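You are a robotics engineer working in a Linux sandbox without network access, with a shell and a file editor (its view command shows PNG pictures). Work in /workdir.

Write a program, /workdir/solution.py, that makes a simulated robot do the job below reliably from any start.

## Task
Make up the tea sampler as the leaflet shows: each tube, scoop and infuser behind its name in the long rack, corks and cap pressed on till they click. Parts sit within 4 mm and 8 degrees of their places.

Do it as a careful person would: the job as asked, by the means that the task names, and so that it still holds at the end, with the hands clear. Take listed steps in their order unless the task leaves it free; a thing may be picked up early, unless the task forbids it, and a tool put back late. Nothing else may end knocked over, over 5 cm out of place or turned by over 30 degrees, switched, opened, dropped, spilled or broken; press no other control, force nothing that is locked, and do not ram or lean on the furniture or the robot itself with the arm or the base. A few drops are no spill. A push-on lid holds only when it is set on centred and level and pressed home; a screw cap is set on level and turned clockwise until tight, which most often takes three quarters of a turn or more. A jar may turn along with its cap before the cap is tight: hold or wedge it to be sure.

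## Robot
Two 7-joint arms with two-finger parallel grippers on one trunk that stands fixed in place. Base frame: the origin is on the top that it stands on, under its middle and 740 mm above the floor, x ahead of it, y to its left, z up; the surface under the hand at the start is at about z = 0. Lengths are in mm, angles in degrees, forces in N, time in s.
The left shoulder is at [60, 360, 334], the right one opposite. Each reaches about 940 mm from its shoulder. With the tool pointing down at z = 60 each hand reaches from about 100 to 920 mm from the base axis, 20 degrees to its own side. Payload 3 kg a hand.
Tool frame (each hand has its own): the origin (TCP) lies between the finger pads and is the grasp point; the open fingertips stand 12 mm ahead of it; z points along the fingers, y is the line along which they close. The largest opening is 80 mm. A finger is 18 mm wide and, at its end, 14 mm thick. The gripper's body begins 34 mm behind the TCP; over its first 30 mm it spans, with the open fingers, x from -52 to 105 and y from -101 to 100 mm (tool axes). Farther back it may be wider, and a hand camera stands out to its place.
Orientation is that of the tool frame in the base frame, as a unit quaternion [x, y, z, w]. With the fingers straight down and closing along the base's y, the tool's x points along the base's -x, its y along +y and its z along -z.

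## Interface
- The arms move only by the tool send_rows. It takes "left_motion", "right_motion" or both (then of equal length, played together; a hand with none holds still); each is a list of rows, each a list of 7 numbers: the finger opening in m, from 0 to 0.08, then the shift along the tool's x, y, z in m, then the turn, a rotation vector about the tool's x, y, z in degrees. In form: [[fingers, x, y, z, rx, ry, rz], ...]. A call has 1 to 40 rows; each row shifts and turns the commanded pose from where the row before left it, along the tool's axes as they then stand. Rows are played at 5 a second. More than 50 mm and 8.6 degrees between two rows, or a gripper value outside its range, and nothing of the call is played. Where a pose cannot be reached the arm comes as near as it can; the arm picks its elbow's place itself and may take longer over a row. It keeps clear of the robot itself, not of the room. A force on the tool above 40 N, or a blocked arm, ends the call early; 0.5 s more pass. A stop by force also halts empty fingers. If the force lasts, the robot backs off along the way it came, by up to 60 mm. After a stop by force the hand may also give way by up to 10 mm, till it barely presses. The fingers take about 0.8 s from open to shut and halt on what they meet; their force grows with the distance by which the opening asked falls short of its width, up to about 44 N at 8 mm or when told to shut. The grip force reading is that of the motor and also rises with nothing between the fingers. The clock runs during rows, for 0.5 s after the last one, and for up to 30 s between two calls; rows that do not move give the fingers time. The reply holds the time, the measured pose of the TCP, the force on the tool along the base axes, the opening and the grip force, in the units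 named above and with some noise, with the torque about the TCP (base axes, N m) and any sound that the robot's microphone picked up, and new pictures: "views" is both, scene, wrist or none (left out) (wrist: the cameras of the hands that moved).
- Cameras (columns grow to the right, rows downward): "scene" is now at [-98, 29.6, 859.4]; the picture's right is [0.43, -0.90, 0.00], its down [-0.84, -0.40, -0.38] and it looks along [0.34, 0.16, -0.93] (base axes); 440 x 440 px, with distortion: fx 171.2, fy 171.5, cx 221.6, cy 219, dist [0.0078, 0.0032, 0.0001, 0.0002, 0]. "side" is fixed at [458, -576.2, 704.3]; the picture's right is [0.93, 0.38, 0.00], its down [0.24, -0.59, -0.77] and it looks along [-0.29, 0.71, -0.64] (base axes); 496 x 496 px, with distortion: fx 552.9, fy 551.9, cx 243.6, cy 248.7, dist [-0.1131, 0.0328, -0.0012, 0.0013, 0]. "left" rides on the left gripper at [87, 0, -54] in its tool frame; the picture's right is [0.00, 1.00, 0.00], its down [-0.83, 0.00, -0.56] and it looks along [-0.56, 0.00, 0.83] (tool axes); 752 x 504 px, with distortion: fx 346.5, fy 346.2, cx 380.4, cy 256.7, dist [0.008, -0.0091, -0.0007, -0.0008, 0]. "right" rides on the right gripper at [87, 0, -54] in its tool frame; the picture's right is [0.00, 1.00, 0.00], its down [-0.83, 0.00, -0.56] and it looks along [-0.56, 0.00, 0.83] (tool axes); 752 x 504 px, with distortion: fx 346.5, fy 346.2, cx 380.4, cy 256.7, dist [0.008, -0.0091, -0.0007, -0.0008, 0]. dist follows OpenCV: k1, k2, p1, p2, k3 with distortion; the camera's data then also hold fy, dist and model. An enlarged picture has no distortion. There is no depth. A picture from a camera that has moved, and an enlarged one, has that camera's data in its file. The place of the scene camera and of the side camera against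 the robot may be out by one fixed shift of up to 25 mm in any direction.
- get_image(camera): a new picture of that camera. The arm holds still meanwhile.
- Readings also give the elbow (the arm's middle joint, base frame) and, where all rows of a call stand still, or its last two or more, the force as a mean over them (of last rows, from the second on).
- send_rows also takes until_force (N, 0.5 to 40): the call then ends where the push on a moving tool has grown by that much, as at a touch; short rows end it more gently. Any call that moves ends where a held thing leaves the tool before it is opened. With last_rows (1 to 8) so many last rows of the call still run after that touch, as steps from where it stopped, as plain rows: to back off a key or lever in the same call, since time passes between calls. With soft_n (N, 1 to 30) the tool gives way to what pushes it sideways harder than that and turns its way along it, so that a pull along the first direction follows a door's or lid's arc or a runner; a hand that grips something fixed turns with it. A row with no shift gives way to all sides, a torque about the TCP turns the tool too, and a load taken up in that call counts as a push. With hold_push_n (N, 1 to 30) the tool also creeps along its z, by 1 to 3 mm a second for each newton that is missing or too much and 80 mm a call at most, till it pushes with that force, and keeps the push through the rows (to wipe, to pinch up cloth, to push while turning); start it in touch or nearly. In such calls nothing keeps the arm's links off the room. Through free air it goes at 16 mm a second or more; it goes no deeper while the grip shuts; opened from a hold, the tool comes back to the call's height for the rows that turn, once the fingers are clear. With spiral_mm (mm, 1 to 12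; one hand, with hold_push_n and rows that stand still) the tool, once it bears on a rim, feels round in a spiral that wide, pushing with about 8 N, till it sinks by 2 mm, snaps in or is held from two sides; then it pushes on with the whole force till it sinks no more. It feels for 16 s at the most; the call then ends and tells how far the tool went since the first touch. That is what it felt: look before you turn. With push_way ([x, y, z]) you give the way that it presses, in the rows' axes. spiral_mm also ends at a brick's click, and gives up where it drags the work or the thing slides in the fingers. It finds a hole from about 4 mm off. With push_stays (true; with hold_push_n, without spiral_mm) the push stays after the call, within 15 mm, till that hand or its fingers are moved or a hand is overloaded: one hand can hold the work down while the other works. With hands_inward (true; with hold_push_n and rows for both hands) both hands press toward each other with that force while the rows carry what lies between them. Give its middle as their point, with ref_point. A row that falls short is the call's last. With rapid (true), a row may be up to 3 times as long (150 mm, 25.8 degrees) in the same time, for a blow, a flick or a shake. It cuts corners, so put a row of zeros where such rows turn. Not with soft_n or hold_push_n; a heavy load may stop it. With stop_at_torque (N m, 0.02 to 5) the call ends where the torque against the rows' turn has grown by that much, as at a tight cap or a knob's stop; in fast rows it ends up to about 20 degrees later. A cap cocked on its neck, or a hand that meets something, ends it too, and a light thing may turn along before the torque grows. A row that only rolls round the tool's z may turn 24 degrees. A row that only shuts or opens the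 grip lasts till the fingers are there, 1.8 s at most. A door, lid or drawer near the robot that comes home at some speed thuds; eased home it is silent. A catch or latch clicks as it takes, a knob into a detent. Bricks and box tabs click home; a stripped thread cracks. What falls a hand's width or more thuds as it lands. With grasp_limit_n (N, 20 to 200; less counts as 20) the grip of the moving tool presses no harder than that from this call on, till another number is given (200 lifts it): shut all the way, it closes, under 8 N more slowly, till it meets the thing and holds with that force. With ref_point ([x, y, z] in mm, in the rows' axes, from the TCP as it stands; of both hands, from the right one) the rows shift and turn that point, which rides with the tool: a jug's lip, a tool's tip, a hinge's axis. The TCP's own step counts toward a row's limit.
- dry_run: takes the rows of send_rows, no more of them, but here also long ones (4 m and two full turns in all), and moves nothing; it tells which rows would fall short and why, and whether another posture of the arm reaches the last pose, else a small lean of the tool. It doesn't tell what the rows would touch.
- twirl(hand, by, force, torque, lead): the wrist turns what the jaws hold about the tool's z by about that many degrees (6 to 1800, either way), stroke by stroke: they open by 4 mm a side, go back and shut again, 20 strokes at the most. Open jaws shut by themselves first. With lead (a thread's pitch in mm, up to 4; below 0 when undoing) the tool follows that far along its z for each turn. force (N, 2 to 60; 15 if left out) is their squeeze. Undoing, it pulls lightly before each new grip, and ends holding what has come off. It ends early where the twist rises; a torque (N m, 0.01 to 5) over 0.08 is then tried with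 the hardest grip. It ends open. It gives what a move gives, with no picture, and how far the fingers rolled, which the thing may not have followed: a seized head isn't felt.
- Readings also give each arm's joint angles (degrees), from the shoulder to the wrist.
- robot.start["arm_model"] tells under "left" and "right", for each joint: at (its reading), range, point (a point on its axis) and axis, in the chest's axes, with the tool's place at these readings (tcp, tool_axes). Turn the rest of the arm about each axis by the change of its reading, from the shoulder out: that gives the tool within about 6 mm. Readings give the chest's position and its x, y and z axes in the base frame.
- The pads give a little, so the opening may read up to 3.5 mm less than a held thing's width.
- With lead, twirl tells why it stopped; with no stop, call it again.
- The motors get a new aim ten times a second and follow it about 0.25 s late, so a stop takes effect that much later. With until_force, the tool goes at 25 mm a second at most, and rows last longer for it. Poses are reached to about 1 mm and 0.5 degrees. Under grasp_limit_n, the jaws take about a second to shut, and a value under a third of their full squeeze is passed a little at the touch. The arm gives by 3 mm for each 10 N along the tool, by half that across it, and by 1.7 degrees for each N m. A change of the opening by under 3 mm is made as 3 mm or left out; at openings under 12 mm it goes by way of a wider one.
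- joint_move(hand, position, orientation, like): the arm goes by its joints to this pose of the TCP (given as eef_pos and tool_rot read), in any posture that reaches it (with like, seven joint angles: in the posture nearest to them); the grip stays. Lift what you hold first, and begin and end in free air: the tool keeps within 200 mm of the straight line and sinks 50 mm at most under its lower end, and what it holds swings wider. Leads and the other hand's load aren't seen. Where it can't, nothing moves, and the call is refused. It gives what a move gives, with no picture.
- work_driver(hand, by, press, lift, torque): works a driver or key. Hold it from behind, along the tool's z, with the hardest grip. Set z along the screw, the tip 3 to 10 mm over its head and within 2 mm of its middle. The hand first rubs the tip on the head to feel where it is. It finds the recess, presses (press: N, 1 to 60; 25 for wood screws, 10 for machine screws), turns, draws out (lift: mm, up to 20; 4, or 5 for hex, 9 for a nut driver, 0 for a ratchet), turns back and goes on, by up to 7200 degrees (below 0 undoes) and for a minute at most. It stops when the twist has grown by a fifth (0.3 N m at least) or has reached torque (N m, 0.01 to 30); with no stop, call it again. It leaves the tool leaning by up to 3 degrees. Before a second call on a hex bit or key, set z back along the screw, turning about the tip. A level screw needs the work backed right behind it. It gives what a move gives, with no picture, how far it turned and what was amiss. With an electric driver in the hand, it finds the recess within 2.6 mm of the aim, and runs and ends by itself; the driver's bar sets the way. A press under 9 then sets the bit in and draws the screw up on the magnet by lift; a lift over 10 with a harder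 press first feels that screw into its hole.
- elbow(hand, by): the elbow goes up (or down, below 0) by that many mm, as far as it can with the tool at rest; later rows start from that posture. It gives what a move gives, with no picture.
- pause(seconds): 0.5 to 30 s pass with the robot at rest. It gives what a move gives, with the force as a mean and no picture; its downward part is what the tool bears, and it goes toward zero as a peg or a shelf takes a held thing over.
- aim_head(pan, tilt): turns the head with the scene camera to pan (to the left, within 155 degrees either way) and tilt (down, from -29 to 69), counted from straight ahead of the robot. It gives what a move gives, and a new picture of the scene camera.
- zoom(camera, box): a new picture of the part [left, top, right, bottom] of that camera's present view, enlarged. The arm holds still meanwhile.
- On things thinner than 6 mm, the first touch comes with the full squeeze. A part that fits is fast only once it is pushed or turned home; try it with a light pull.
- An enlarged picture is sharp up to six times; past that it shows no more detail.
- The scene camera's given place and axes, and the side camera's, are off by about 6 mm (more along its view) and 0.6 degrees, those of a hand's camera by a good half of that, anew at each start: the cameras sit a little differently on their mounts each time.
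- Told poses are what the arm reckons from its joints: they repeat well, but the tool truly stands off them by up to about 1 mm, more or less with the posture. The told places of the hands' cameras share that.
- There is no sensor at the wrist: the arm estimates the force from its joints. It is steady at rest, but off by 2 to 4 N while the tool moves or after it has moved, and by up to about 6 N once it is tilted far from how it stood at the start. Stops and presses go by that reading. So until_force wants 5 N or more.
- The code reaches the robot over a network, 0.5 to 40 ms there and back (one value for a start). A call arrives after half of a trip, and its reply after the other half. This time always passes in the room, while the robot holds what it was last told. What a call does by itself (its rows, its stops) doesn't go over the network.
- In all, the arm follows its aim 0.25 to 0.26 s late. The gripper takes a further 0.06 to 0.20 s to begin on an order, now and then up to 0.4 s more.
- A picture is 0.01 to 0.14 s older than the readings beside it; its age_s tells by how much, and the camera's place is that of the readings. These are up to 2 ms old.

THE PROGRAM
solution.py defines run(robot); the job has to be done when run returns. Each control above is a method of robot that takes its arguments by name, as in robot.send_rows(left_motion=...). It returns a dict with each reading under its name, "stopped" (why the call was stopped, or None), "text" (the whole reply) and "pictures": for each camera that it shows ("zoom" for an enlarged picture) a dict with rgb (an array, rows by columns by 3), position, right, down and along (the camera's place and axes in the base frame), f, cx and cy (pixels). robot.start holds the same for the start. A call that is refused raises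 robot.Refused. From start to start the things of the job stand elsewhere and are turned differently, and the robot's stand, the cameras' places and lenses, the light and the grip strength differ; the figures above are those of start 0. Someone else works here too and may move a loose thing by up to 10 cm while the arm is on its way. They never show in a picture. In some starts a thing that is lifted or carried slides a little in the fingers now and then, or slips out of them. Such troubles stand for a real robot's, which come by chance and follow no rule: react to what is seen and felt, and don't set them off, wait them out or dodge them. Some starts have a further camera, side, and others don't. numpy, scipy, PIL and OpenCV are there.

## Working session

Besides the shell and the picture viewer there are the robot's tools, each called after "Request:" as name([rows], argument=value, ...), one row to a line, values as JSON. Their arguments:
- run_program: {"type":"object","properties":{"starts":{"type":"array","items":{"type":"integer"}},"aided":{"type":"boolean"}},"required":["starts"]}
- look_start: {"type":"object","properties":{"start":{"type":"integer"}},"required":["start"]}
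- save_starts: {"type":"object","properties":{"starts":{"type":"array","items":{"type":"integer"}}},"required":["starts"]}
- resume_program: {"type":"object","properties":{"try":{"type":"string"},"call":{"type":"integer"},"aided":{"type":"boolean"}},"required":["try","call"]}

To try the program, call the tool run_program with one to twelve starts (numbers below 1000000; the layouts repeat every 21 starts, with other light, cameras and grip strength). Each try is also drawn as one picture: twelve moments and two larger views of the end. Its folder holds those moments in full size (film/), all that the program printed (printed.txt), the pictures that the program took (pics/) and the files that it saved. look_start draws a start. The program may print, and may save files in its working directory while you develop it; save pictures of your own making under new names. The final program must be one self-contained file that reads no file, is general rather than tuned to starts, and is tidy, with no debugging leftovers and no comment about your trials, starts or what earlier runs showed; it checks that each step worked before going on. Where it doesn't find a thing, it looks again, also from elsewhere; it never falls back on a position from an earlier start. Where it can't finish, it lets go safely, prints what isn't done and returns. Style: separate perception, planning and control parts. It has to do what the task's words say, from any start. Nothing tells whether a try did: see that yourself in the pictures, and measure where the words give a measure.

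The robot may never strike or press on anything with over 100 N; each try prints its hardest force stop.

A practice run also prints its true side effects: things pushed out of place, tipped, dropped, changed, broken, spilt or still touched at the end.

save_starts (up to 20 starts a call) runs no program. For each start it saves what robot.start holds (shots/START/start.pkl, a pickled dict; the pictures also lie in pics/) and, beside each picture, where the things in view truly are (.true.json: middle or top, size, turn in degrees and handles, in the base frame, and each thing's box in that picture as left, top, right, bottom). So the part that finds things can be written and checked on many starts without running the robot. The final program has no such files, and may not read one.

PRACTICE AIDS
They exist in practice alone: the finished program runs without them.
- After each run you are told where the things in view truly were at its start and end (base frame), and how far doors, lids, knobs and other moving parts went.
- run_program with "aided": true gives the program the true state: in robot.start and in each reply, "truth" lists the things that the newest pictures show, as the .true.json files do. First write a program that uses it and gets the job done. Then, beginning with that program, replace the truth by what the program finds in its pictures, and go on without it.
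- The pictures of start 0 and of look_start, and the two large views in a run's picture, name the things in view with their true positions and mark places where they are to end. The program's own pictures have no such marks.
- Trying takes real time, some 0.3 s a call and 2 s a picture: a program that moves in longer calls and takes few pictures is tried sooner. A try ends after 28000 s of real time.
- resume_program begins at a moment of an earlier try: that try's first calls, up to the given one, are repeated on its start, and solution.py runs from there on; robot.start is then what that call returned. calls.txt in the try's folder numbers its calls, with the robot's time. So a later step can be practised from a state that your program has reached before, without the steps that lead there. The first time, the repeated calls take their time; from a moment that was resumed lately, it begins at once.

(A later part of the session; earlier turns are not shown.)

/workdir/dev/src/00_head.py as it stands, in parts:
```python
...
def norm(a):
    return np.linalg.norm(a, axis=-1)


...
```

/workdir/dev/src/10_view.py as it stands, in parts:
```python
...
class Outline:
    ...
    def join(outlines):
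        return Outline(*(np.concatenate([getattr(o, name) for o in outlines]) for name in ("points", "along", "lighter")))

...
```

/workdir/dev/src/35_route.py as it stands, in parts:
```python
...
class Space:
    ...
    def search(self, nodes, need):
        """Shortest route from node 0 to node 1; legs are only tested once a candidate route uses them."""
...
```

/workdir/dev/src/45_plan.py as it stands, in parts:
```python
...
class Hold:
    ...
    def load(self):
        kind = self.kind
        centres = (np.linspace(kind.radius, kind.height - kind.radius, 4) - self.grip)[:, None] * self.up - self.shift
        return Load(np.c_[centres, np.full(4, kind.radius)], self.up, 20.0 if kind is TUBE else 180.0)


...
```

```bash
cd /workdir; cat dev/ctx.py; cat dev/calls.py; for s in 44 46 55 57; do echo "== $s"; python3 dev/ctx.py 017:$s "didn't click" 24 0 1 | cut -c1-170; done
```

```text
import sys,re
# ctx.py RUN pattern before after [max]
L=[l.rstrip() for l in open('/workdir/runs/%s/notes.txt'%sys.argv[1].replace(':','_start')) if not re.search(r' route \w+ \d',l)]
b,a=int(sys.argv[3]),int(sys.argv[4]); hits=[i for i,l in enumerate(L) if re.search(sys.argv[2],l)][:int(sys.argv[5]) if len(sys.argv)>5 else 1]
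print('==',sys.argv[1]); last=-1
for i in hits:
    for j in range(max(i-b,last+1),min(i+a+1,len(L))): print(re.sub(r' +',' ',L[j])[:170]); last=j
import pickle,sys,numpy as np
log=pickle.load(open(sys.argv[1]+'/log.pkl','rb')); np.set_printoptions(suppress=True,linewidth=200)
base=set(l.split(':')[0] for l in log[0][2]['text'].split('\n'))
for i in range(int(sys.argv[2]),min(int(sys.argv[3])+1,len(log))):
    n,k,r,t=log[i]
    if 'refused' in r: print(i,n,r['refused']); continue
    h=k.get('hand') or ('left' if 'left_motion' in k else 'right'); m=np.array(k.get(h+'_motion',[[0]*7]))
    extra=[l for l in r['text'].split('\n') if l.split(':')[0] not in base and 'mean force' not in l and 'joints allow' not in l and 'picture' not in l]
    print(i,h[0],n[:4],len(m),'t',r['time_s'],r[h+'_eef_pos'],'F',r[h+'_ft_force'],'w',r[h+'_width'],r[h+'_finger_force'],np.round(r[h+'_joint angles']).astype(int),[e[:200] for e in extra] or '')
== 44
== 017:44
249 see cork [-0.3 0.4 0.1] 0.96
249 CARRY cork [ 470. -160. 0.] to mint ('right', 0, False, (0, 0)) 15.0 -105.0 1.0 1.0 1.0
254 see cork [ 0.5 -0.8 0.1] 0.86
256 see cork [-0. 0.2 -0.1] 0.77
260 grip 25.9 [-0.2 0.1 -0.5] [-0.07 0.2 2.39] 37.2
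266 see mint [ 0.8 -0.5 0. ] 0.93
268 feel (0, 0) [-0.2 0.1 0.7] [0.5 0.5 1. ]
269 press 10 [0.2 1. 0.5] [-0.4 -0.5 6.1] None
270 press 14 [-0.1 0.6 0.5] [ 0.1 -0.1 7. ] None
271 press 18 [0.4 0.7 0.4] [-0.4 -0.1 8.4] None
272 press 22 [0.1 0.7 0.4] [-0.2 -0.3 10. ] None
273 press 26 [0.4 1.3 0.3] [-0.3 -1.1 13.3] None
274 press 30 [0.4 1.9 0. ] [-0.2 -1.2 14.6] None
275 press 34 [ 0.7 1.7 -0.1] [-0.3 -0.9 16.1] None
276 press 38 [ 0.8 2.7 -0.1] [-0.7 -1.4 17.9] None
282 press 10 [ 0.1 1. -0.2] [-0.7 -0.4 6.9] None
283 press 14 [-0.3 0.5 -0.3] [0. 0.1 7.7] None
284 press 18 [ 0. 1.3 -0.3] [-0.1 -0.8 9.3] None
285 press 22 [-0.1 1.2 -0.3] [ 0. -0.8 10.6] None
286 press 26 [ 0.4 1.5 -0.4] [-0.9 -0.8 12.3] None
287 press 30 [ 0.5 1.5 -0.1] [-0.8 -0.9 13.8] None
288 press 34 [ 0.5 1.7 -0.2] [-0.9 -2.3 17.1] None
289 press 38 [ 0.7 1.7 -0.4] [-1.2 -1.6 18.1] None
293 see cork [0.6 1.2 0.1] 0.71
293 SETBACK cork the cork didn't click
== 46
== 017:46
260 see cinnamon [ 1. -0.5 0.1] 0.8
260 CARRY cork [405. 278. 0.] to mint ('right', 0, False, (0, 0)) 105.0 -60.0 0.69 1.0 1.0
262 see cork [-1.4 -0. 0. ] 0.89
264 see cork [ 0.2 -0.2 0.1] 0.83
268 grip 25.8 [-0.6 0.4 0. ] [-0.03 -0.55 1.34] 27.4
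274 see mint [0.5 0.4 0.1] 0.87
276 feel (0, 0) [-0.8 -0.2 1.3] [0. 0.5 1.6]
277 press 10 [-0.2 0.4 0.2] [1. 0.1 7.6] None
278 press 14 [0.1 0.1 0.2] [0.5 0.7 8.5] None
279 press 18 [0.2 0.7 0.2] [ 0.7 -0.8 9.9] None
280 press 22 [-0.2 0.3 0.1] [ 1.1 0. 11.7] None
281 press 26 [0.3 0.5 0.1] [ 0.4 -0.3 12.8] None
282 press 30 [-0. 1. 0.] [ 0.5 -1. 17. ] None
283 press 34 [ 0.3 1.2 -0.1] [ 0.5 -1.8 18.5] None
284 press 38 [ 0.4 1.4 -0.2] [ 0.3 -2.2 19.9] None
290 press 10 [-0.1 0. 0.5] [0. 0.4 8.1] None
291 press 14 [-0. 0.4 0.5] [ 0.2 -0.3 9.6] None
292 press 18 [0.4 0.2 0.4] [-0.3 -0.2 11.4] None
293 press 22 [0.2 0.4 0.3] [ 0.2 -0.4 14.5] None
294 press 26 [0.5 0.8 0.2] [-0.4 -0.9 16.6] None
295 press 30 [0.1 0.7 0.1] [ 0.2 -0.9 18.3] None
296 press 34 [-0. 0.8 0. ] [ 0.3 -1.1 20. ] None
297 press 38 [0.2 1.2 0. ] [ 0.5 -2. 21.6] None
301 see cork [ 0. -0.1 0. ] 0.77
301 SETBACK cork the cork didn't click
== 55
== 017:55
317 see cork [-0.1 -1.6 0.1] 0.69
317 CARRY cork [ 97. 226. -0.] to chamomile ('right', 30, False, (0, 0)) 129.0 -69.0 0.52 1.0 1.0
320 see cork [ 0.6 -1.3 -0. ] 0.12
322 see cork [ 0.2 -1.7 0.3] 0.88
326 grip 25.9 [ 0.1 0.3 -0.1] [-0.82 0.86 -1.26] 33.0
332 see chamomile [-0.4 0.1 -0.1] 0.89
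334 feel (0, 0) [-0.2 -0.3 1.1] [ 0.6 0.9 -1.3]
335 press 10 [ 0.4 0.1 -0.5] [-2.2 0.6 3.5] None
336 press 14 [ 0.4 0.1 -0.5] [-2.1 0.8 3.8] None
337 press 18 [ 0.2 0.9 -0.5] [-1.7 -0.9 8.2] None
338 press 22 [ 0.2 1. -0.5] [-1.9 -1. 10.3] None
339 press 26 [ 0.3 1.2 -0.6] [-1.2 -1.3 12.7] None
340 press 30 [ 0.6 1.4 -0.6] [-1.3 -1.5 15.5] None
341 press 34 [ 0.3 1.5 -1. ] [-0.4 -0.4 17.1] None
342 press 38 [ 0.6 1.7 -1.1] [-2.2 -1.5 19.6] None
348 press 10 [ 0.9 -0.2 0.2] [-1.2 0.5 3.6] None
349 press 14 [ 0.6 -0.1 0.1] [-0.8 0.9 5.6] None
350 press 18 [0.6 0.3 0. ] [-0.8 0. 8.8] None
351 press 22 [0.5 0.6 0. ] [-0.8 -0.1 10.7] None
352 press 26 [ 0.8 0.9 -0.1] [-0.9 -0.5 13.1] None
353 press 30 [0.9 1.1 0. ] [-2. -1.4 16.4] None
354 press 34 [0.5 1.3 0. ] [-1.5 -1.1 16.6] None
355 press 38 [ 0.7 1.9 -0.5] [-0.6 -2.6 19.2] None
359 see cork [-0.1 0.6 0. ] 0.39
359 SETBACK cork the cork didn't click
== 57
== 017:57
299 see cork [ 0.2 -0.9 0. ] 0.63
299 CARRY cork [402. 293. 0.] to chamomile ('right', 0, False, (0, 0)) 42.0 -120.0 1.0 1.0 1.0
301 see cork [-0.9 -0.8 0. ] 0.81
303 see cork [ 0. 0. -0.] 0.8
307 grip 25.9 [-0.1 0.4 -0. ] [ 0.22 -1.39 -0.32] 33.8
313 see chamomile [-0.3 0.2 0.1] 0.8
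315 feel (0, 0) [-0.3 0.1 1.2] [ 0.9 -0.4 -0.3]
316 press 10 [0. 1. 0.3] [ 1. -1.3 5.5] None
317 press 14 [0.4 0.9 0.3] [ 0.7 -1.1 7.1] None
318 press 18 [0.1 0.8 0.2] [ 1.1 -1. 8.7] None
319 press 22 [0.2 1.2 0.2] [ 1.1 -1.2 10.6] None
320 press 26 [0.1 1.5 0.1] [ 1.2 -1.4 12.3] None
321 press 30 [0.6 1.8 0.1] [ 0.8 -1.5 15.4] None
322 press 34 [0.8 2.3 0. ] [ 0.7 -2.7 17.7] None
323 press 38 [ 1. 2.5 -0.1] [ 0.2 -1.9 19.1] None
329 press 10 [-0.3 0.7 0.2] [-1.7 -0.7 5.8] None
330 press 14 [0.3 0.7 0.3] [-1.9 -0.8 7.5] None
331 press 18 [0.4 1.4 0.3] [-1. -2.4 9.8] None
332 press 22 [0.1 1.4 0.2] [-0.8 -2.3 11.3] None
333 press 26 [0. 1.6 0.1] [-0.6 -2.6 12.8] None
334 press 30 [0.3 1.7 0. ] [-0.5 -2.7 16.3] None
335 press 34 [0.2 2. 0.1] [-0.6 -4.2 18.3] None
336 press 38 [0.5 2. 0. ] [-0.9 -3.8 19.8] None
340 see cork [ 0.9 0.3 -0. ] 0.51
340 SETBACK cork the cork didn't click
```

```bash
cd /workdir; cat > dev/an25.py <<'E'
import re,glob,sys,numpy as np
for d in sorted(glob.glob('runs/%s_start*'%sys.argv[1])):
    L=open(d+'/notes.txt').read().split('\n'); out=[]; prev=None; car=None
    for l in L:
        if ' CARRY ' in l: car=l.split()[2][:3]+re.search(r"\('(\w)\w+', (-?\d+)",l).group(1)+re.search(r"\('(\w)\w+', (-?\d+)",l).group(2)
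        m=re.match(r'\d+ press (\d+) \[(.*?)\] \[(.*?)\] (.*)',l)
        if m:
            f=np.array(m.group(3).split(),float)
            if m.group(4)!='None': out.append('%s:%s/%.0f'%(car,m.group(1),prev if prev is not None and m.group(1)!='10' else 0))
            elif m.group(1)=='38': out.append('%s:X/%.0f'%(car,f[2]))
            prev=f[2]
    print(d[-2:],' '.join(out))
E
python3 dev/an25.py 017
```

```text
42 
44 corr0:X/18 corr0:X/18 corl30:30/18 corr0:X/18 corr0:X/20
45 corl30:26/19 corl-30:22/15 corr15:38/19 corr0:38/19 corr0:38/21 corr0:34/16 corr0:X/21 corr0:34/20 corr0:34/17 capr0:14/6
46 corr0:X/20 corr0:X/22 corr30:X/15 corr30:X/16 corr30:X/14 corr30:X/16
49 corr0:X/25 corr0:30/20 corr-15:26/20 corr0:26/18 corr0:X/36 corr0:26/22 corl0:X/29 corl0:26/18 corl0:30/19 corl0:X/27 corl0:30/21 corl0:34/21
51 
52 corr15:30/16 corr15:34/18 corl15:26/18 corl0:X/30 corl0:30/21 corl0:X/26 corl0:26/20 corl15:34/22 corl0:X/24 corl0:30/19 corl0:34/19
53 
54 corl30:26/19 corr0:38/19 corr0:X/21 corr0:38/22 corr0:X/21 corr0:34/19 corr0:30/19 corr15:26/18 corr0:26/19 corl15:30/19
55 corr0:X/18 corr0:38/17 corr0:38/16 corr30:X/20 corr30:X/19 corr0:X/17 corr0:30/15 corr0:X/25 corr0:26/15 corr0:X/25 corr0:30/19 corr0:26/12 corl0:X/30 corl0:22/18
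57 corl-30:26/17 corr15:38/17 corr0:X/19 corr0:X/20 corr0:X/19 corr0:38/19 corr15:38/19 corr0:X/23 corr0:34/19 corr0:38/22 corl0:X/32 corl0:22/15
61 corl0:X/21 corl0:34/19 corl0:X/20 corl0:30/16 corl0:X/23 corl0:30/17 corl0:34/17 corr15:30/18 corr0:X/26 corr0:30/18 corr0:X/22 corr0:26/18 corr15:30/17
```

```bash
cd /workdir; python3 dev/ctx.py 017:61 "CARRY scoop" 0 50 1 | cut -c1-150
```

```text
== 017:61
542 CARRY scoop [377. 291. 6.] to scoop ('left', 0, False, (0, 0)) 75.0 75.0 0.64 1.0 1.0
545 POSTURE [ 0. -62. 0. 100. 0. 65. 0.] [-161. -49. -6. 99. 151. 152. -18.]
550 see scoop [ 0.1 0.2 -0.1] 0.75
552 see scoop [-0.1 -0.5 -0.2] 0.67
556 grip 25.2 [-0. -0.4 -0.4] [-0.49 1.2 -1.27] 29.7
561 rack [ 0.6 -0.6 0. ] 1.0
564 rack [-0.1 -0.2 0. ] 1.0
566 feel (0, 0) [-0.2 0.2 29.7] [ 1.8 -0.6 1.7]
569 feel (1.7, 0) [ 1.3 1.9 29.6] [1.2 1.7 0. ]
572 feel (-1.7, 0) [-0.2 -1.3 29.7] [1.3 0.9 1.3]
575 feel (0.8, 1.6) [-0.9 1.9 29.9] [ 0.4 1.2 -0.2]
578 feel (-0.8, -1.6) [ 1.7 -2.3 29.7] [0.6 0.8 0.9]
581 feel (-0.8, 1.6) [-1.4 -0.3 29.7] [ 0.9 0.4 -0.4]
584 feel (0.8, -1.6) [ 1.9 0.3 29.7] [0. 0.9 0.4]
587 feel (3.4, 0) [ 1.8 3. 29.4] [ 1.2 -0.2 0.5]
590 feel (-3.4, 0) [-1.1 -2.7 29.9] [-0.1 -1.5 -0.1]
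593 feel (2.6, 1.7) [-0.3 2.7 29.4] [-1.3 -0.5 0.4]
596 feel (-2.6, -1.7) [ 0.7 -2.9 29.5] [0.4 1.6 0.9]
599 feel (-2.6, 1.7) [-2.3 -1.2 29.6] [0.5 0.6 0.2]
602 feel (2.6, -1.7) [ 2.2 1.2 29.2] [ 1. -0.2 0.1]
605 feel (0, 3.2) [-3.4 0.7 29.5] [2.2 0.3 0.2]
608 feel (0, -3.2) [ 3.3 -1.3 28.8] [-0.3 1.3 -0.5]
611 feel (5.1, 0) [ 0.9 4.3 29.2] [-0.9 0.2 0.5]
614 feel (-5.1, 0) [-2.6 -5. 29.4] [-0.2 0.6 1.3]
615 SETBACK scoop the part doesn't go in
622 feel (0, 0) [ 0.5 0.3 18.8] [ 0.3 -0.5 0.3]
625 feel (1.7, 0) [-0.6 -1.7 18.9] [0.4 0.9 0.6]
628 feel (-1.7, 0) [ 0.7 2.2 18.8] [ 0.7 -0.3 -0.3]
631 feel (0.8, 1.6) [ 1.1 -1.7 18.8] [-0.2 1.4 -0.2]
634 feel (-0.8, -1.6) [-1.4 1.7 18.8] [-0.3 0. 1.6]
637 feel (-0.8, 1.6) [ 2.1 -0.1 18.9] [0.3 1.1 0.2]
640 feel (0.8, -1.6) [-2.2 0.3 18.6] [0.4 0. 1.1]
643 feel (3.4, 0) [-1.5 -2.7 18.9] [0. 1.4 1.5]
646 feel (-3.4, 0) [ 2. 3.2 18.1] [0.2 1. 1.1]
649 feel (2.6, 1.7) [ 0.1 -2.8 18.9] [ 0.3 0.4 -0.6]
652 feel (-2.6, -1.7) [-0.6 3.1 18.1] [ 0.9 1.3 -0.4]
655 feel (-2.6, 1.7) [ 2.5 1.1 18.4] [ 1. 0.9 -0.5]
658 feel (2.6, -1.7) [-2.5 -1.2 18.6] [0.6 0.3 1.7]
661 feel (0, 3.2) [ 2.5 -1.1 18.6] [1.3 0.9 1.4]
664 feel (0, -3.2) [-3. 1.3 18.4] [0.6 0.6 0.5]
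667 feel (5.1, 0) [-2.4 -4.3 18.4] [ 0.9 1.9 -1.2]
670 feel (-5.1, 0) [ 3. 4.7 17.6] [0. 2.9 0.8]
671 real 1509 cpu 78
```

```bash
cd /workdir; ls runs/017_start61/pics | tail -8; cat dev/mont.py; python3 dev/calls.py runs/017_start61 552 566 | cut -c1-200; python3 - <<'E'
import pickle
log=pickle.load(open('runs/017_start61/log.pkl','rb'))
for i in (552,561,564):
    for t in log[i][2].get('truth',[]):
        if 'scoop' in str(t.get('name','')): print(i,t)
E
```

```text
598_left.json
598_left.png
600_left.json
600_left.png
610_left.json
610_left.png
613_left.json
613_left.png
import sys, cv2, numpy as np
def montage(ims, cols, out, h=None):
    h = h or max(i.shape[0] for i in ims)
    ims=[cv2.resize(i,(int(i.shape[1]*h/i.shape[0]),h),interpolation=cv2.INTER_CUBIC if h>i.shape[0] else cv2.INTER_AREA) for i in ims]
    w=max(i.shape[1] for i in ims)
    ims=[np.pad(i,((0,0),(0,w-i.shape[1]),(0,0))) for i in ims]
    while len(ims)%cols: ims.append(np.zeros_like(ims[0]))
    cv2.imwrite(out,np.vstack([np.hstack(ims[i:i+cols]) for i in range(0,len(ims),cols)]))
if __name__=='__main__':
    out,cols,h=sys.argv[1],int(sys.argv[2]),int(sys.argv[3])
    ims=[]
    for f in sys.argv[4:]:
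        i=cv2.imread(f); 
        p=f.split('/'); cv2.putText(i,(p[1][:16]+' ' if len(p)>2 else '')+p[-1][:-4],(5,15),0,.5,(0,255,0),1); ims.append(i)
    montage(ims,cols,out,h)
552 l send 6 t 824.9 [376.7, 291.4, 145.4] F [0.9, 1.7, 0.1] w 37.8 0.1 [ -48  -38   74  165   58   44 -146] 
553 l send 2 t 825.8 [377.2, 290.9, 127.3] F [0.5, 0.8, -0.7] w 37.8 0.1 [ -52  -34   79  165   60   39 -146] 
552 {'name': 'tea scoop', 'centre': [378.0, 290.0, 60.0], 'size': [27.0, 27.0, 108.0], 'yaw': -103.0, 'tilt': 0, 'foot_top_z': [6.0, 114.0]}
561 {'name': 'tea scoop', 'centre': [235.0, -195.0, 204.0], 'size': [27.0, 27.0, 108.0], 'yaw': 84.0, 'tilt': 4, 'foot_top_z': [149.0, 259.0]}
564 {'name': 'tea scoop', 'centre': [236.0, -195.0, 146.0], 'size': [27.0, 27.0, 108.0], 'yaw': 84.0, 'tilt': 4, 'foot_top_z': [91.0, 201.0]}Traceback (most recent call last):
  File "/workdir/dev/calls.py", line 9, in <module>
    print(i,h[0],n[:4],len(m),'t',r['time_s'],r[h+'_eef_pos'],'F',r[h+'_ft_force'],'w',r[h+'_width'],r[h+'_finger_force'],np.round(r[h+'_joint angles']).astype(int),[e[:200] for e in extra] or '')
                                  ~^^^^^^^^^^
KeyError: 'time_s'
```

```bash
cd /workdir; ls runs/017_start61/pics | tr '\n' ' ' | tail -c 600; python3 - <<'E'
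import pickle
log=pickle.load(open('runs/017_start61/log.pkl','rb'))
for i in range(550,566):
    r=log[i][2]; print(i,log[i][0],r.get('time_s'),r.get('left_eef_pos'),r.get('left_width'),list(r['pics']),r.get('heard'))
E
```

```text
 445_left.json 445_left.png 455_right.json 455_right.png 457_right.json 457_right.png 467_right.json 467_right.png 480_right.json 480_right.png 482_right.json 482_right.png 485_right.json 485_right.png 495_right.json 495_right.png 521_right.json 521_right.png 523_right.json 523_right.png 525_right.json 525_right.png 536_right.json 536_right.png 561_right.json 561_right.png 563_right.json 563_right.png 565_right.json 565_right.png 576_right.json 576_right.png 590_right.json 590_right.png 598_left.json 598_left.png 600_left.json 600_left.png 610_left.json 610_left.png 613_left.json 613_left.png 550 send_rows 823.1 [377.6, 291.2, 239.1] 37.8 ['left'] None
551 dry_run None None None [] None
552 send_rows 824.9 [376.7, 291.4, 145.4] 37.8 ['left'] None
553 send_rows 825.8 [377.2, 290.9, 127.3] 37.8 [] None
554 dry_run None None None [] None
555 send_rows 827.8 [377.5, 290.4, 95.5] 37.8 [] None
556 send_rows 829.1 [377.4, 290.4, 94.6] 25.2 [] None
557 send_rows 830.5 [377.0, 290.4, 144.7] 25.2 [] None
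558 send_rows 831.8 [376.8, 291.1, 238.7] 25.2 [] None
559 joint_move 834.0 [371.8, -27.2, 274.7] 25.2 [] None
560 joint_move 836.4 [237.8, -193.0, 238.8] 25.0 [] None
561 send_rows 837.3 [238.0, -192.9, 238.5] 25.0 ['left'] None
562 dry_run None None None [] None
563 send_rows 838.5 [238.6, -193.4, 180.3] 25.0 [] None
564 send_rows 839.5 [239.0, -193.4, 180.8] 25.0 ['left'] None
565 send_rows 840.6 [238.5, -194.1, 147.3] 25.0 [] None
```

```bash
cd /workdir; python3 dev/mont.py v/a.png 2 504 runs/017_start61/pics/{598,600,610,613}_left.png
```

```text
(no output)
```

View /workdir/v/a.png

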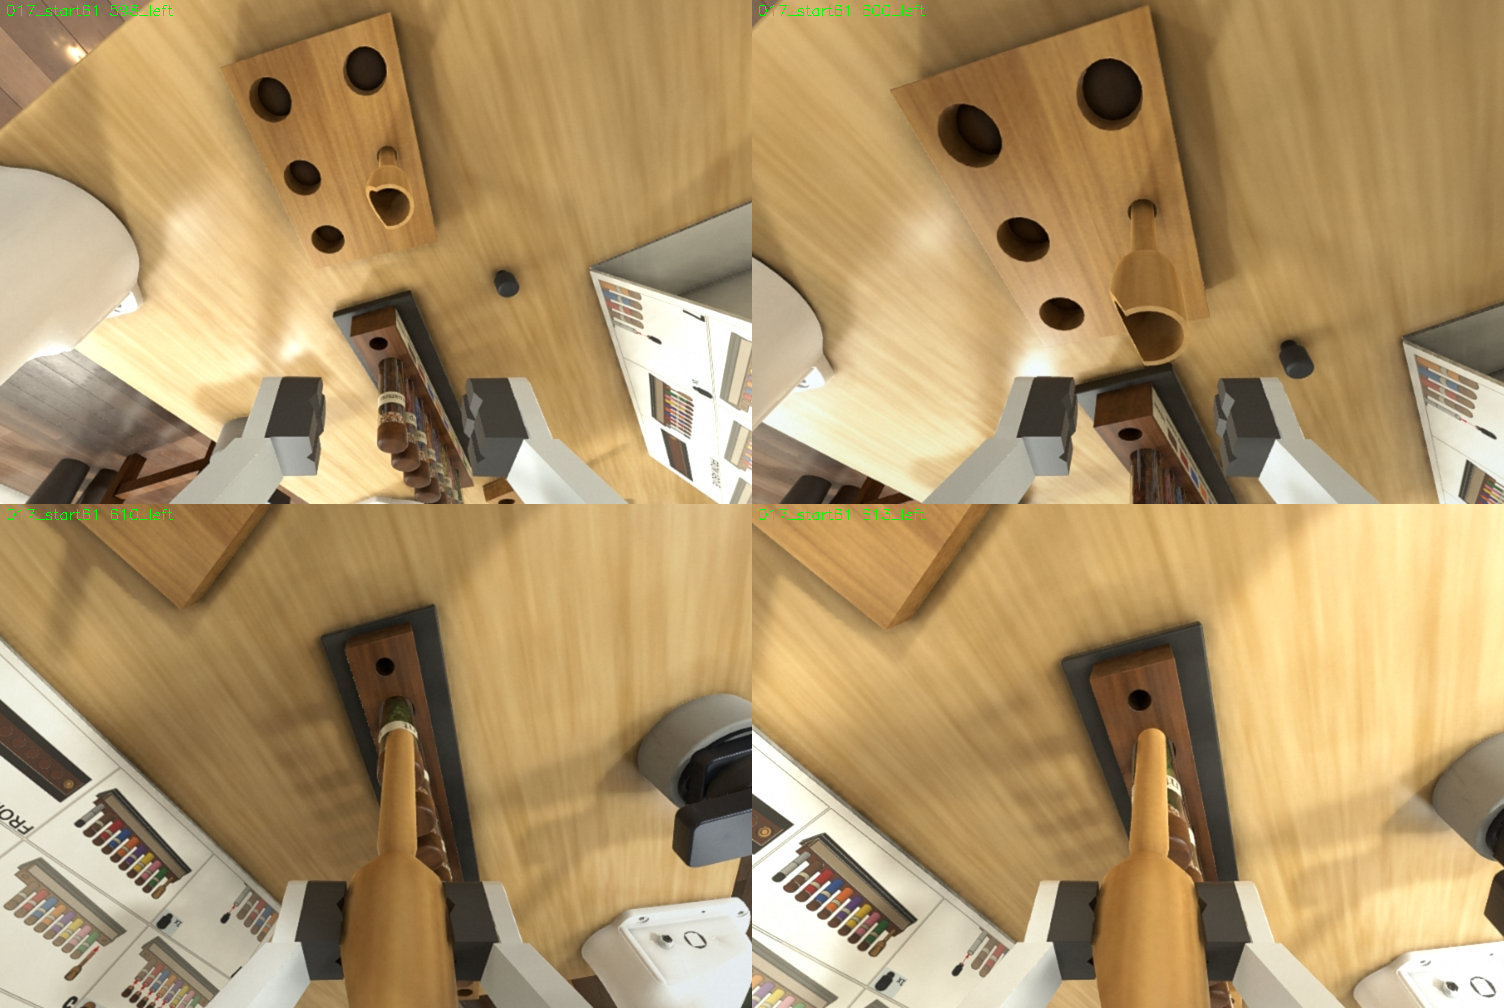

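```bash
cd /workdir; cat > dev/an26.py <<'E'
import re,glob,sys,pickle,numpy as np
from scipy.spatial.transform import Rotation as R
np.set_printoptions(suppress=True,linewidth=200)
for d in sorted(glob.glob('runs/%s_start*'%sys.argv[1])):
    log=pickle.load(open(d+'/log.pkl','rb')); L=open(d+'/notes.txt').read().split('\n')
    cars=[(int(l.split()[0]),l.split()[2],re.search(r"\('(\w+)', (-?\d+)",l).groups()) for l in L if ' CARRY ' in l or ' EARLY ' in l]
    out=[]
    for n,(i,name,(h,lean)) in enumerate(cars):
        j=cars[n+1][0] if n+1<len(cars) else len(log)
        for k in range(i+1,j):
            r=log[k][2]
            if h in r.get('pics',{}) and r[h+'_width']<28:
                p=np.array(r[h+'_eef_pos']); 
                c=[t for t in r.get('truth',[]) if np.linalg.norm(np.array(t['centre'])-p)<55 and 'centre' in t]
                if not c: out.append(name[:4]+'?'); break
                t=min(c,key=lambda t:np.linalg.norm(np.array(t['centre'])-p)); A=R.from_quat(r[h+'_tool_rot']).as_matrix()
                yy=A[:,1]; xx=np.cross(yy,[0,0,-1.]); e=np.array(t['centre'])-p
                s='%s%s(%.0f,%.0f,%.0f|%d)'%(name[:3],lean,e@xx,e@yy,e[2],t['tilt'])
                exp={'cor':-10.5,'cap':-7,'sco':-35}.get(name[:3] if name!='cornflower' else '',-40)
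                if t['tilt']>=2 or abs(e@xx)>2.6 or abs(e@yy)>2.6 or (lean=='0' and abs(e[2]-exp)>1.6) or name in('scoop','infuser'): out.append(s)
                else: out.append('.')
                break
    print(d[-2:],' '.join(out))
E
python3 dev/an26.py 017
```

```text
42 .
44 . . . . . . . . . cork? .
45 . . . . . . . . . . cork? . cork? . . cork? sco30(-2,1,-38|2) inf0(0,-0,-40|0) cap?
46 . . . . . . . . . cork? .
49 . . . . . . . . . cork? cork? . . . cork? .
51 .
52 . . . . . . . . . . . cork? . cork? cork? . sco0(-1,-2,-35|2) inf0(-0,1,-39|0)
53 
54 . . . . . . . . . cork? cork? . . . . cork?
55 . . . . . . . . . . . cork? . . cork? cork?
57 . . . lave? . . . . . cork? . . . . cork? cork?
61 . . . . . . . . . cork? cork? . . cork? . . sco0(3,2,-34|4)
```

```bash
cd /workdir; for s in 017:45 017:52 015:1; do python3 dev/ctx.py $s "CARRY scoop" 0 13 1 | cut -c1-150 | grep -v "rack\|POSTURE"; done
```

```text
== 017:45
592 CARRY scoop [220. 655. 6.] to scoop ('left', 30, False, (0, 0)) 60.0 63.0 0.69 1.0 1.0
599 see scoop [ 0.9 0.1 -0.2] 0.67
601 see scoop [ 0.2 1.9 -0.1] 0.67
605 grip 24.8 [ 0.1 0.6 -0.5] [-0.92 2.44 0.34] 37.0
615 feel (0, 0) [-0.2 -0. 30.1] [0.2 1.4 0.5]
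618 feel (1.7, 0) [-0.4 -0.9 30.3] [-0.1 2.6 0.7]
621 feel (-1.7, 0) [ 0.9 1.6 30.1] [0.6 2. 0.8]
624 feel (0.8, 1.6) [ 1. -1.8 30.2] [-0.3 1.4 -0.1]
627 feel (-0.8, -1.6) [-1.2 2.6 26.8] [-1.5 2.1 -0.9]
630 feel (-0.8, 1.6) [ 1.9 0.1 30.2] [-0.3 2.2 0.4]
633 feel (0.8, -1.6) [-1.4 0.5 30. ] [-0.1 1.3 0.7]
== 017:52
504 CARRY scoop [318. 301. 6.] to scoop ('right', 0, False, (0, 0)) -120.0 -120.0 1.0 1.0 1.0
512 see scoop [-0. -0.2 -0. ] 0.75
514 see scoop [ 0.1 -0.4 0.1] 0.52
518 grip 24.9 [0.9 0.1 0.4] [ 0.13 -0.22 -0.49] 34.2
527 feel (0, 0) [-0.9 0.3 1.3] [-2.4 -1.3 0.7]
531 see scoop [ 1. -0.4 -0. ] 0.81
531 CARRY infuser [ 382. -375. 6.] to infuser ('right', 0, False, (0, 0)) 120.0 129.0 0.55 1.0 1.0
533 see infuser [-0.8 0.2 -0.1] 1.0
535 see infuser [ 0.1 0.3 -0.4] 1.0
539 grip 18.0 [-0.2 0.3 -0.3] [ 0.51 -0.58 0.54] 33.9
== 015:1
443 CARRY scoop [387. 311. 6.] to scoop right 0 -120.0 -120.0 1.0 1.0 1.0
448 see scoop [-0.6 -1.1 -0.1] 0.9
449 see scoop [ 0.2 0.1 -0.4] 0.6
452 grip 24.8 [-0. 0. 0.1] [-0.28 -0.66 1.74] 33.0
460 feel (0, 0) [-1.3 -0. 1.8] [-3. 2. 0.7]
464 see scoop [ 0.3 -0.6 -0.1] 0.83
464 CARRY infuser [ 380. -325. 6.] to infuser left 0 120.0 129.0 1.0 1.0 1.0
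469 see infuser [-0.4 1.1 -0. ] 0.64
470 see infuser [-1. 1. -0.1] 0.53
473 grip 17.9 [ 0.1 -0. -0.2] [1.03 0.03 1.02] 33.1
```

```bash
cd /workdir; python3 dev/ctx.py 017:44 "left the tool" 5 9 1 | cut -c1-150;  python3 dev/ctx.py 017:49 "left the tool" 5 9 1 | cut -c1-150; python3 dev/ctx.py 017:45 "not in the fingers" 5 9 1 | cut -c1-150; python3 dev/ctx.py 017:44 "cork is not where" 4 3 1 | cut -c1-150; python3 dev/ctx.py 017:55 "cork is not where" 5 5 1 | cut -c1-150
```

```text
== 017:44
410 POSTURE [ 0. -62. 0. 100. 0. 65. 0.] [ 55. -60. 3. 96. -54. 84. 31.]
417 CARRY cork [173. 193. -0.] to lavender ('right', 0, False, (0, 0)) 105.0 -111.0 0.91 1.0 1.0
419 see cork [0.3 0. 0. ] 0.86
421 see cork [-0.4 -0.2 0.1] 0.86
425 grip 25.9 [-0.6 -0.1 -0.3] [ 0.09 -0.35 0.29] 36.7
427 STOPPED send_rows stopped in row 3 (right hand): the held thing left the tool; the commanded pose is now the measured one
427 SETBACK cork stopped in row 3 (right hand): the held thing left the tool; the commanded pose is now the measured one
431 POSTURE [ 0. -62. 0. 100. 0. 65. 0.] [-162. -49. -6. 99. 152. 151. -18.]
441 POSTURE [ 0. -62. 0. 100. 0. 65. 0.] [ 55. -60. 3. 96. -54. 84. 31.]
448 CARRY cork [173. 192. 0.] to lavender ('right', 0, False, (0, 0)) 105.0 -111.0 0.91 1.0 1.0
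450 see cork [ 0.1 -0.4 0. ] 0.86
452 see cork [ 0.9 -1.8 -0.1] 0.34
452 lie 0.53 0.53 Place(foot=array([173.06114142, 191.72583806, 0.13450552]), yaw=np.float64(-0.002597208607600106), hole=None, depth=0.0, lying=False
452 SETBACK cork the cork is not where it was
455 POSTURE [ 0. -62. 0. 100. 0. 65. 0.] [-162. -49. -6. 99. 151. 152. -18.]
== 017:49
382 CARRY cork [ 85. -125. -0.] to marigold ('left', 0, False, (0, 0)) 120.0 -60.0 1.0 1.0 1.0
385 POSTURE [ 0. -62. 0. 100. 0. 65. 0.] [-115. -54. -10. 94. 101. 126. -38.]
391 see cork [-0.1 0.5 0.1] 0.86
393 see cork [ 0.1 -0.2 0.2] 0.91
397 grip 25.9 [-0.5 0.1 -0.1] [-1.51 -0.36 1.59] 31.8
398 STOPPED send_rows stopped in row 4 (left hand): the held thing left the tool; the commanded pose is now the measured one
398 SETBACK cork stopped in row 4 (left hand): the held thing left the tool; the commanded pose is now the measured one
417 CARRY cork [ 84. -126. -0.] to marigold ('left', 0, False, (0, 0)) 120.0 -60.0 1.0 1.0 1.0
419 POSTURE [ 0. -62. 0. 100. 0. 65. 0.] [ 91. -57. 8. 94. -82. 108. 39.]
425 see cork [0.3 0.6 0. ] 0.95
427 see cork [-0.2 -0.3 0.2] 0.86
431 grip 25.9 [ 0.1 0.5 -0.5] [-3.14 -1.7 0.74] 31.4
437 see marigold [-0.2 -0.4 0.1] 0.91
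439 feel (0, 0) [ 0.3 -0. 1.3] [-2. -0.8 1.2]
440 press 10 [ 0.3 -0.4 -0.7] [-1.1 0. 6.7] None
== 017:45
313 POSTURE [ 32. -67. -48. 118. -32. 56. -18.] [ 14. -51. -45. 120. -5. 50. -37.]
315 see cork [ 0.2 -0.8 0.1] 0.86
317 see cork [-1.6 1.4 -0.5] 0.88
317 lie 0.66 0.66 Place(foot=array([528.02384876, 553.58856616, -0.50814723]), yaw=np.float64(0.016100829285405238), hole=None, depth=0.0, lying=False
321 grip 0.0 [ 0.2 -0.5 -0.1] [-1.8 0.67 -0.43] 28.0
321 SETBACK cork the part is not in the fingers
331 POSTURE [ 0. -62. 0. 100. 0. 65. 0.] [ 45. -61. 2. 97. -45. 78. 27.]
338 CARRY cork [619. 580. 0.] to mint ('left', 30, False, (0, 0)) -30.0 33.0 0.69 1.0 1.0
340 POSTURE [ 0. -62. 0. 100. 0. 65. 0.] [ 91. -57. 8. 94. -82. 109. 39.]
343 POSTURE [ 40. -62. -52. 112. -30. 50. -11.] [ 27. -48. -51. 113. -6. 45. -27.]
345 see cork [-0.4 0.5 0. ] 0.89
347 see cork [-1.5 0.8 -0.5] 0.79
347 lie 0.68 0.75 Place(foot=array([619.46826351, 580.00080416, -1.09852011]), yaw=np.float64(0.009171503481775894), hole=None, depth=0.0, lying=False
351 grip 25.8 [-0.1 -0.4 -0.8] [-2.32 1.1 0.03] 37.3
358 see mint [ 0. -1.6 -0.1] 0.72
== 017:44
448 CARRY cork [173. 192. 0.] to lavender ('right', 0, False, (0, 0)) 105.0 -111.0 0.91 1.0 1.0
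450 see cork [ 0.1 -0.4 0. ] 0.86
452 see cork [ 0.9 -1.8 -0.1] 0.34
452 lie 0.53 0.53 Place(foot=array([173.06114142, 191.72583806, 0.13450552]), yaw=np.float64(-0.002597208607600106), hole=None, depth=0.0, lying=False
452 SETBACK cork the cork is not where it was
455 POSTURE [ 0. -62. 0. 100. 0. 65. 0.] [-162. -49. -6. 99. 151. 152. -18.]
465 POSTURE [ 0. -62. 0. 100. 0. 65. 0.] [ 55. -60. 3. 96. -53. 84. 31.]
472 real 1178 cpu 89
== 017:55
522 CARRY cork [ 47. -129. -0.] to cinnamon ('left', 15, False, (0, 0)) -120.0 -63.0 1.0 1.0 1.0
525 POSTURE [ 0. -62. 0. 100. 0. 65. 0.] [-115. -54. -10. 94. 101. 126. -39.]
531 see cork [ 1.6 -1.8 0.1] 0.86
533 see cork [-2.1 -0.8 0.2] 0.26
533 lie 0.53 0.56 Place(foot=array([ 48.39368843, -131.04063309, -0.11539902]), yaw=np.float64(0.000875139029541387), hole=None, depth=0.0, lying=Fals
533 SETBACK cork the cork is not where it was
544 POSTURE [ 0. -62. 0. 100. 0. 65. 0.] [-115. -54. -10. 94. 101. 126. -39.]
552 CARRY cork [103. -96. -0.] to cinnamon ('left', 0, False, (0, 0)) 135.0 -60.0 1.0 1.0 1.0
554 POSTURE [ 0. -62. 0. 100. 0. 65. 0.] [ 91. -57. 8. 94. -82. 109. 39.]
560 see cork [ 1.5 -0.7 0.1] 0.95
562 see cork [-0.7 -0.1 0.1] 0.8
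```

```bash
cd /workdir; cat dev/data.py | head -60; cat dev/plan_test.py; cat dev/sub.py
```

```text
import pickle, glob, os, json, cv2, numpy as np
def shots(run):
    """yield (index, tag, camera, picture dict, last readings)"""
    log=pickle.load(open(run+'/log.pkl','rb'))
    files=sorted(glob.glob(run+'/pics/*.png')); byn={}
    metas=[(f,json.load(open(f[:-4]+'.json'))) for f in files]
    last=None; k=0; out=[]
    for i,(n,a,r,t) in enumerate(log):
        if 'left_eef_pos' in r: last=r
        for cam,p in r['pics'].items():
            for j,(f,m) in enumerate(metas):
                if f.endswith('_'+cam+'.png') and np.allclose(m['position'],p['position']) and m.get('age_s')==p.get('age_s') and m['f']==p['f'] and m['cx']==p['cx']:
                    metas.pop(j); pic=dict(p); pic['file']=f
                    out.append((i,t,a.get('camera',cam),pic,last)); break
    return out
def withrgb(p):
    p=dict(p); p['rgb']=cv2.imread(p['file'])[:,:,::-1].copy(); return p
def truth(run):
    log=pickle.load(open(run+'/log.pkl','rb')); return log[0][2].get('truth')
def src(*names):
    return ''.join(open(f).read() for f in sorted(glob.glob('/workdir/dev/src/*.py')) if not names or any(os.path.basename(f).startswith(n) for n in names))
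def views(G,run,hand,tags=None,mount=np.zeros(6)):
    out=[]
    for i,t,c,p,r in shots(run):
        if c==hand and (tags is None or t in tags):
            v=G['View'](withrgb(p),np.array(r[c+'_eef_pos']),r[c+'_width'],mount); v.index=i; v.tag=t; v.file=p['file']; v.r=r; out.append(v)
    return out
def draw(view,outlines,centre=None,half=60,size=400,gain=1.0):
    uv=[view.project(o.points if hasattr(o,'points') else o) for o in outlines]
    c=np.concatenate(uv).mean(0) if centre is None else view.project(centre)
    s=size/(2*half); M=np.array([[s,0,size/2-s*c[0]],[0,s,size/2-s*c[1]]])
    im=cv2.warpAffine(np.clip(view.rgb*gain,0,255).astype(np.uint8)[:,:,::-1].copy(),M,(size,size),flags=cv2.INTER_CUBIC)
    for k,U in enumerate(uv):
        for u in U: cv2.circle(im,tuple(np.round(((u-c)*s+size/2)*4).astype(int).tolist()),5,[(0,255,0),(255,0,255),(255,255,0)][k%3],-1,cv2.LINE_AA,2)
    return im
def survey(G,n,tags=('survey',)):
    M=pickle.load(open('/workdir/dev/m13.pkl','rb'))[n]; run='/workdir/runs/%s_start%d'%('013' if n<33 else '014',n)
    return [v for h in ('left','right') for v in views(G,run,h,tags,M[h])],truth(run),M['pose']
import sys,time; sys.path.insert(0,'dev')
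from data import *
exec(src()); np.set_printoptions(precision=2,suppress=True,linewidth=200)
def load(n):
    sc=pickle.load(open('dev/sc%d.pkl'%n,'rb')); sc.barred=[]
    if len(sc.named('cork'))>8: sc.parts=[p for p in sc.parts if not (p.name=='cork' and p.place.lying)]
    sc.ground.leave_out(sc.solids()[2:]+ROBOT_BLOCKS); return sc
def sim(n):
    sc=load(n); J={h:PARK for h in HANDS}; out=[]; t0=time.time()
    def do(part,c,end):
        h=c.hold.hand; J[other_hand(h)]=PARK; J[h]=c.put.hover; part.place=c.target
        out.append('%s%s%s%s%s'%(part.name[:2] if part.name!='cork' else 'k',h[0].upper(),c.hold.lean or '',c.hold.tip if c.hold.tip[0] else '','' if c.mark>=.5 else '(%.2f)'%c.mark)+end)
    def move(part,target):
        for k in range(3):
            c=Planner(sc,part,J).plan(target)
            if not c or c.mark<.13: pickle.dump((sc,part,target),open('/tmp/hard_%d_%s_%d.pkl'%(n%21,part.name,len(out)),'wb'))
            if not c: out.append('%s NONE'%part.name[:5]); part.place=target; return
            do(part,c,'' if c.target is target else '>')
            if c.target is target: return
    for part in [p for p in sc.parts if p.kind.plug]:
        c=early_carry(sc,part,J)
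        if c: do(part,c,'!')
    for t in TEAS: move(sc.named(t)[0],sc.seat(t))
    corks=sc.named('cork'); D=norm(np.array([c.middle for c in corks])[:,None]-[sc.seat(t).foot for t in TEAS])**2
    for i,j in sorted(zip(*linear_sum_assignment(D)),key=lambda p:p[1]): move(corks[i],sc.seat(TEAS[j],'cork'))
    for t in ('scoop','infuser'): move(sc.named(t)[0],sc.seat(t))
    move(sc.named('cap')[0],sc.seat('infuser','cap'))
    print(n%21,round(time.time()-t0),' '.join(o for o in out if any(c in o for c in '(!>N')),flush=True)
if __name__=='__main__':
  for n in map(int,sys.argv[1:]): sim(n)
def sub(p,a,b,n=1):
    s=open('/workdir/dev/src/'+p).read(); assert s.count(a)==n,(p,a,s.count(a)); open('/workdir/dev/src/'+p,'w').write(s.replace(a,b))
```

```bash
cd /workdir; cat dev/an17.py; python3 - <<'E'
import pickle
log=pickle.load(open('runs/017_start44/log.pkl','rb'))
for i in (450,452): print([ (t['centre'],t['tilt']) for t in log[i][2]['truth'] if 'cork' in t['name']])
for s,cs in ((52,(559,563)),(53,(45,49))):
    log=pickle.load(open('runs/017_start%d/log.pkl'%s,'rb'))
    for c in cs:
        print(s,c,log[c][0],log[c][2]['text'][:420])
        r=log[c-1][2]; h='left' if 'left_motion' in log[c][1] else 'right'; print(r[h+'_joint angles'],r[h+'_elbow'],r[h+'_eef_pos'])
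E
```

```text
import sys,re; sys.path.insert(0,'dev')
from data import *; from mont import montage
exec(src()); np.set_printoptions(precision=2,suppress=True,linewidth=200)
def mounts(run):
    t=open(run+'/notes.txt').read(); m=re.findall(r'calibrated \[([^\]]*)\]',t); return {h:np.array(x.split(),float)[:6] for h,x in zip(('right','left'),m)}
ims=[]
run='runs/015_start2'; V=[v for v in views(globals(),run,'left',None,mounts(run)['left']) if v.index in (64,65)]
for v in V:
    for g in ([332,489,6],[334,486,6]):
        pl,s=locate([v],TUBE,Place(np.array(g,float)),[TOP],3.5); print(pl.foot,s)
    ims.append(draw(v,[seen_from(v,band_outline,np.array([334,486,6.]),np.eye(3))],half=60,gain=1.5))
    w=v.rgb; v.rgb=np.repeat(v.white[...,None],3,2); ims.append(draw(v,[seen_from(v,band_outline,pl.foot,np.eye(3))],half=60,gain=2)); v.rgb=w
run='runs/015_start7'; V=[v for v in views(globals(),run,'left',None,mounts(run)['left']) if v.index in (512,513)]
K=KINDS['cap']
def m(x,v): return seen_from(v,K.outline,x[:3],turn_z(x[3])@turn_by([0,x[4],0]))
for t in (90,80,70):
    f=fit_outline(V,m,[106,-175,9,181,t],[4,4,3,20,20],(8,6,4,2,2),'warmth'); print(f)
for v in V: ims+=[draw(v,[m(np.array([106,-175,10.5,181,90]),v)],half=50,gain=1.5),draw(v,[m(f.values,v)],half=50,gain=1.5)]
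montage(ims,4,'v/a.png')
[([303.0, 350.0, 115.0], 0), ([172.0, 193.0, 14.0], 0), ([307.0, 278.0, 115.0], 0), ([418.0, 187.0, 14.0], 0), ([177.0, 88.0, 14.0], 0)]
[([303.0, 350.0, 115.0], 0), ([225.0, 181.0, 14.0], 0), ([307.0, 278.0, 115.0], 0), ([418.0, 187.0, 14.0], 0), ([177.0, 88.0, 14.0], 0)]
52 559 dry_run left hand would fall short: row 9, 10, 11 (row 9: the arm would meet the robot's body; short by 5.0 mm and 0.0 degrees; no clear posture reaches the last pose from here; it does with the tool turned by [-14.0, -4.0, 4.0] degrees about the base axes)
[37.5, 30.3, 43.8, 113.5, -8.1, 43.2, -82.1] [192.9, 186.0, 577.2] [149.2, -248.6, 172.4]
52 563 dry_run left hand would fall short: row 10, 11 (row 10: the arm would meet the robot's body; short by 5.0 mm and 1.0 degrees; no clear posture reaches the last pose from here; it does with the tool turned by [1.0, 14.0, -4.0] degrees about the base axes)
[33.9, 27.0, 44.5, 131.9, -10.4, 1.1, -11.1] [190.0, 203.0, 589.0] [148.5, -247.8, 171.7]
53 45 dry_run right hand would fall short: row 10 (row 10: the arm would meet the robot's body; short by 10.0 mm and 1.0 degrees; no clear posture reaches the last pose from here; it does with the tool turned by [0.0, 14.0, 5.0] degrees about the base axes)
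[62.8, 17.7, 21.1, 133.6, 12.8, 2.2, -20.5] [111.1, -196.0, 612.1] [134.2, 239.5, 176.3]
53 49 dry_run right hand would fall short: row 13 (row 13: the arm would meet the robot's body; short by 6.0 mm and 1.0 degrees; no clear posture reaches the last pose from here; it does with the tool turned by [0.0, 14.0, 5.0] degrees about the base axes)
[30.0, 27.8, 49.9, 139.2, -6.2, -19.0, -12.8] [196.8, -208.1, 588.8] [133.9, 241.6, 199.3]
```

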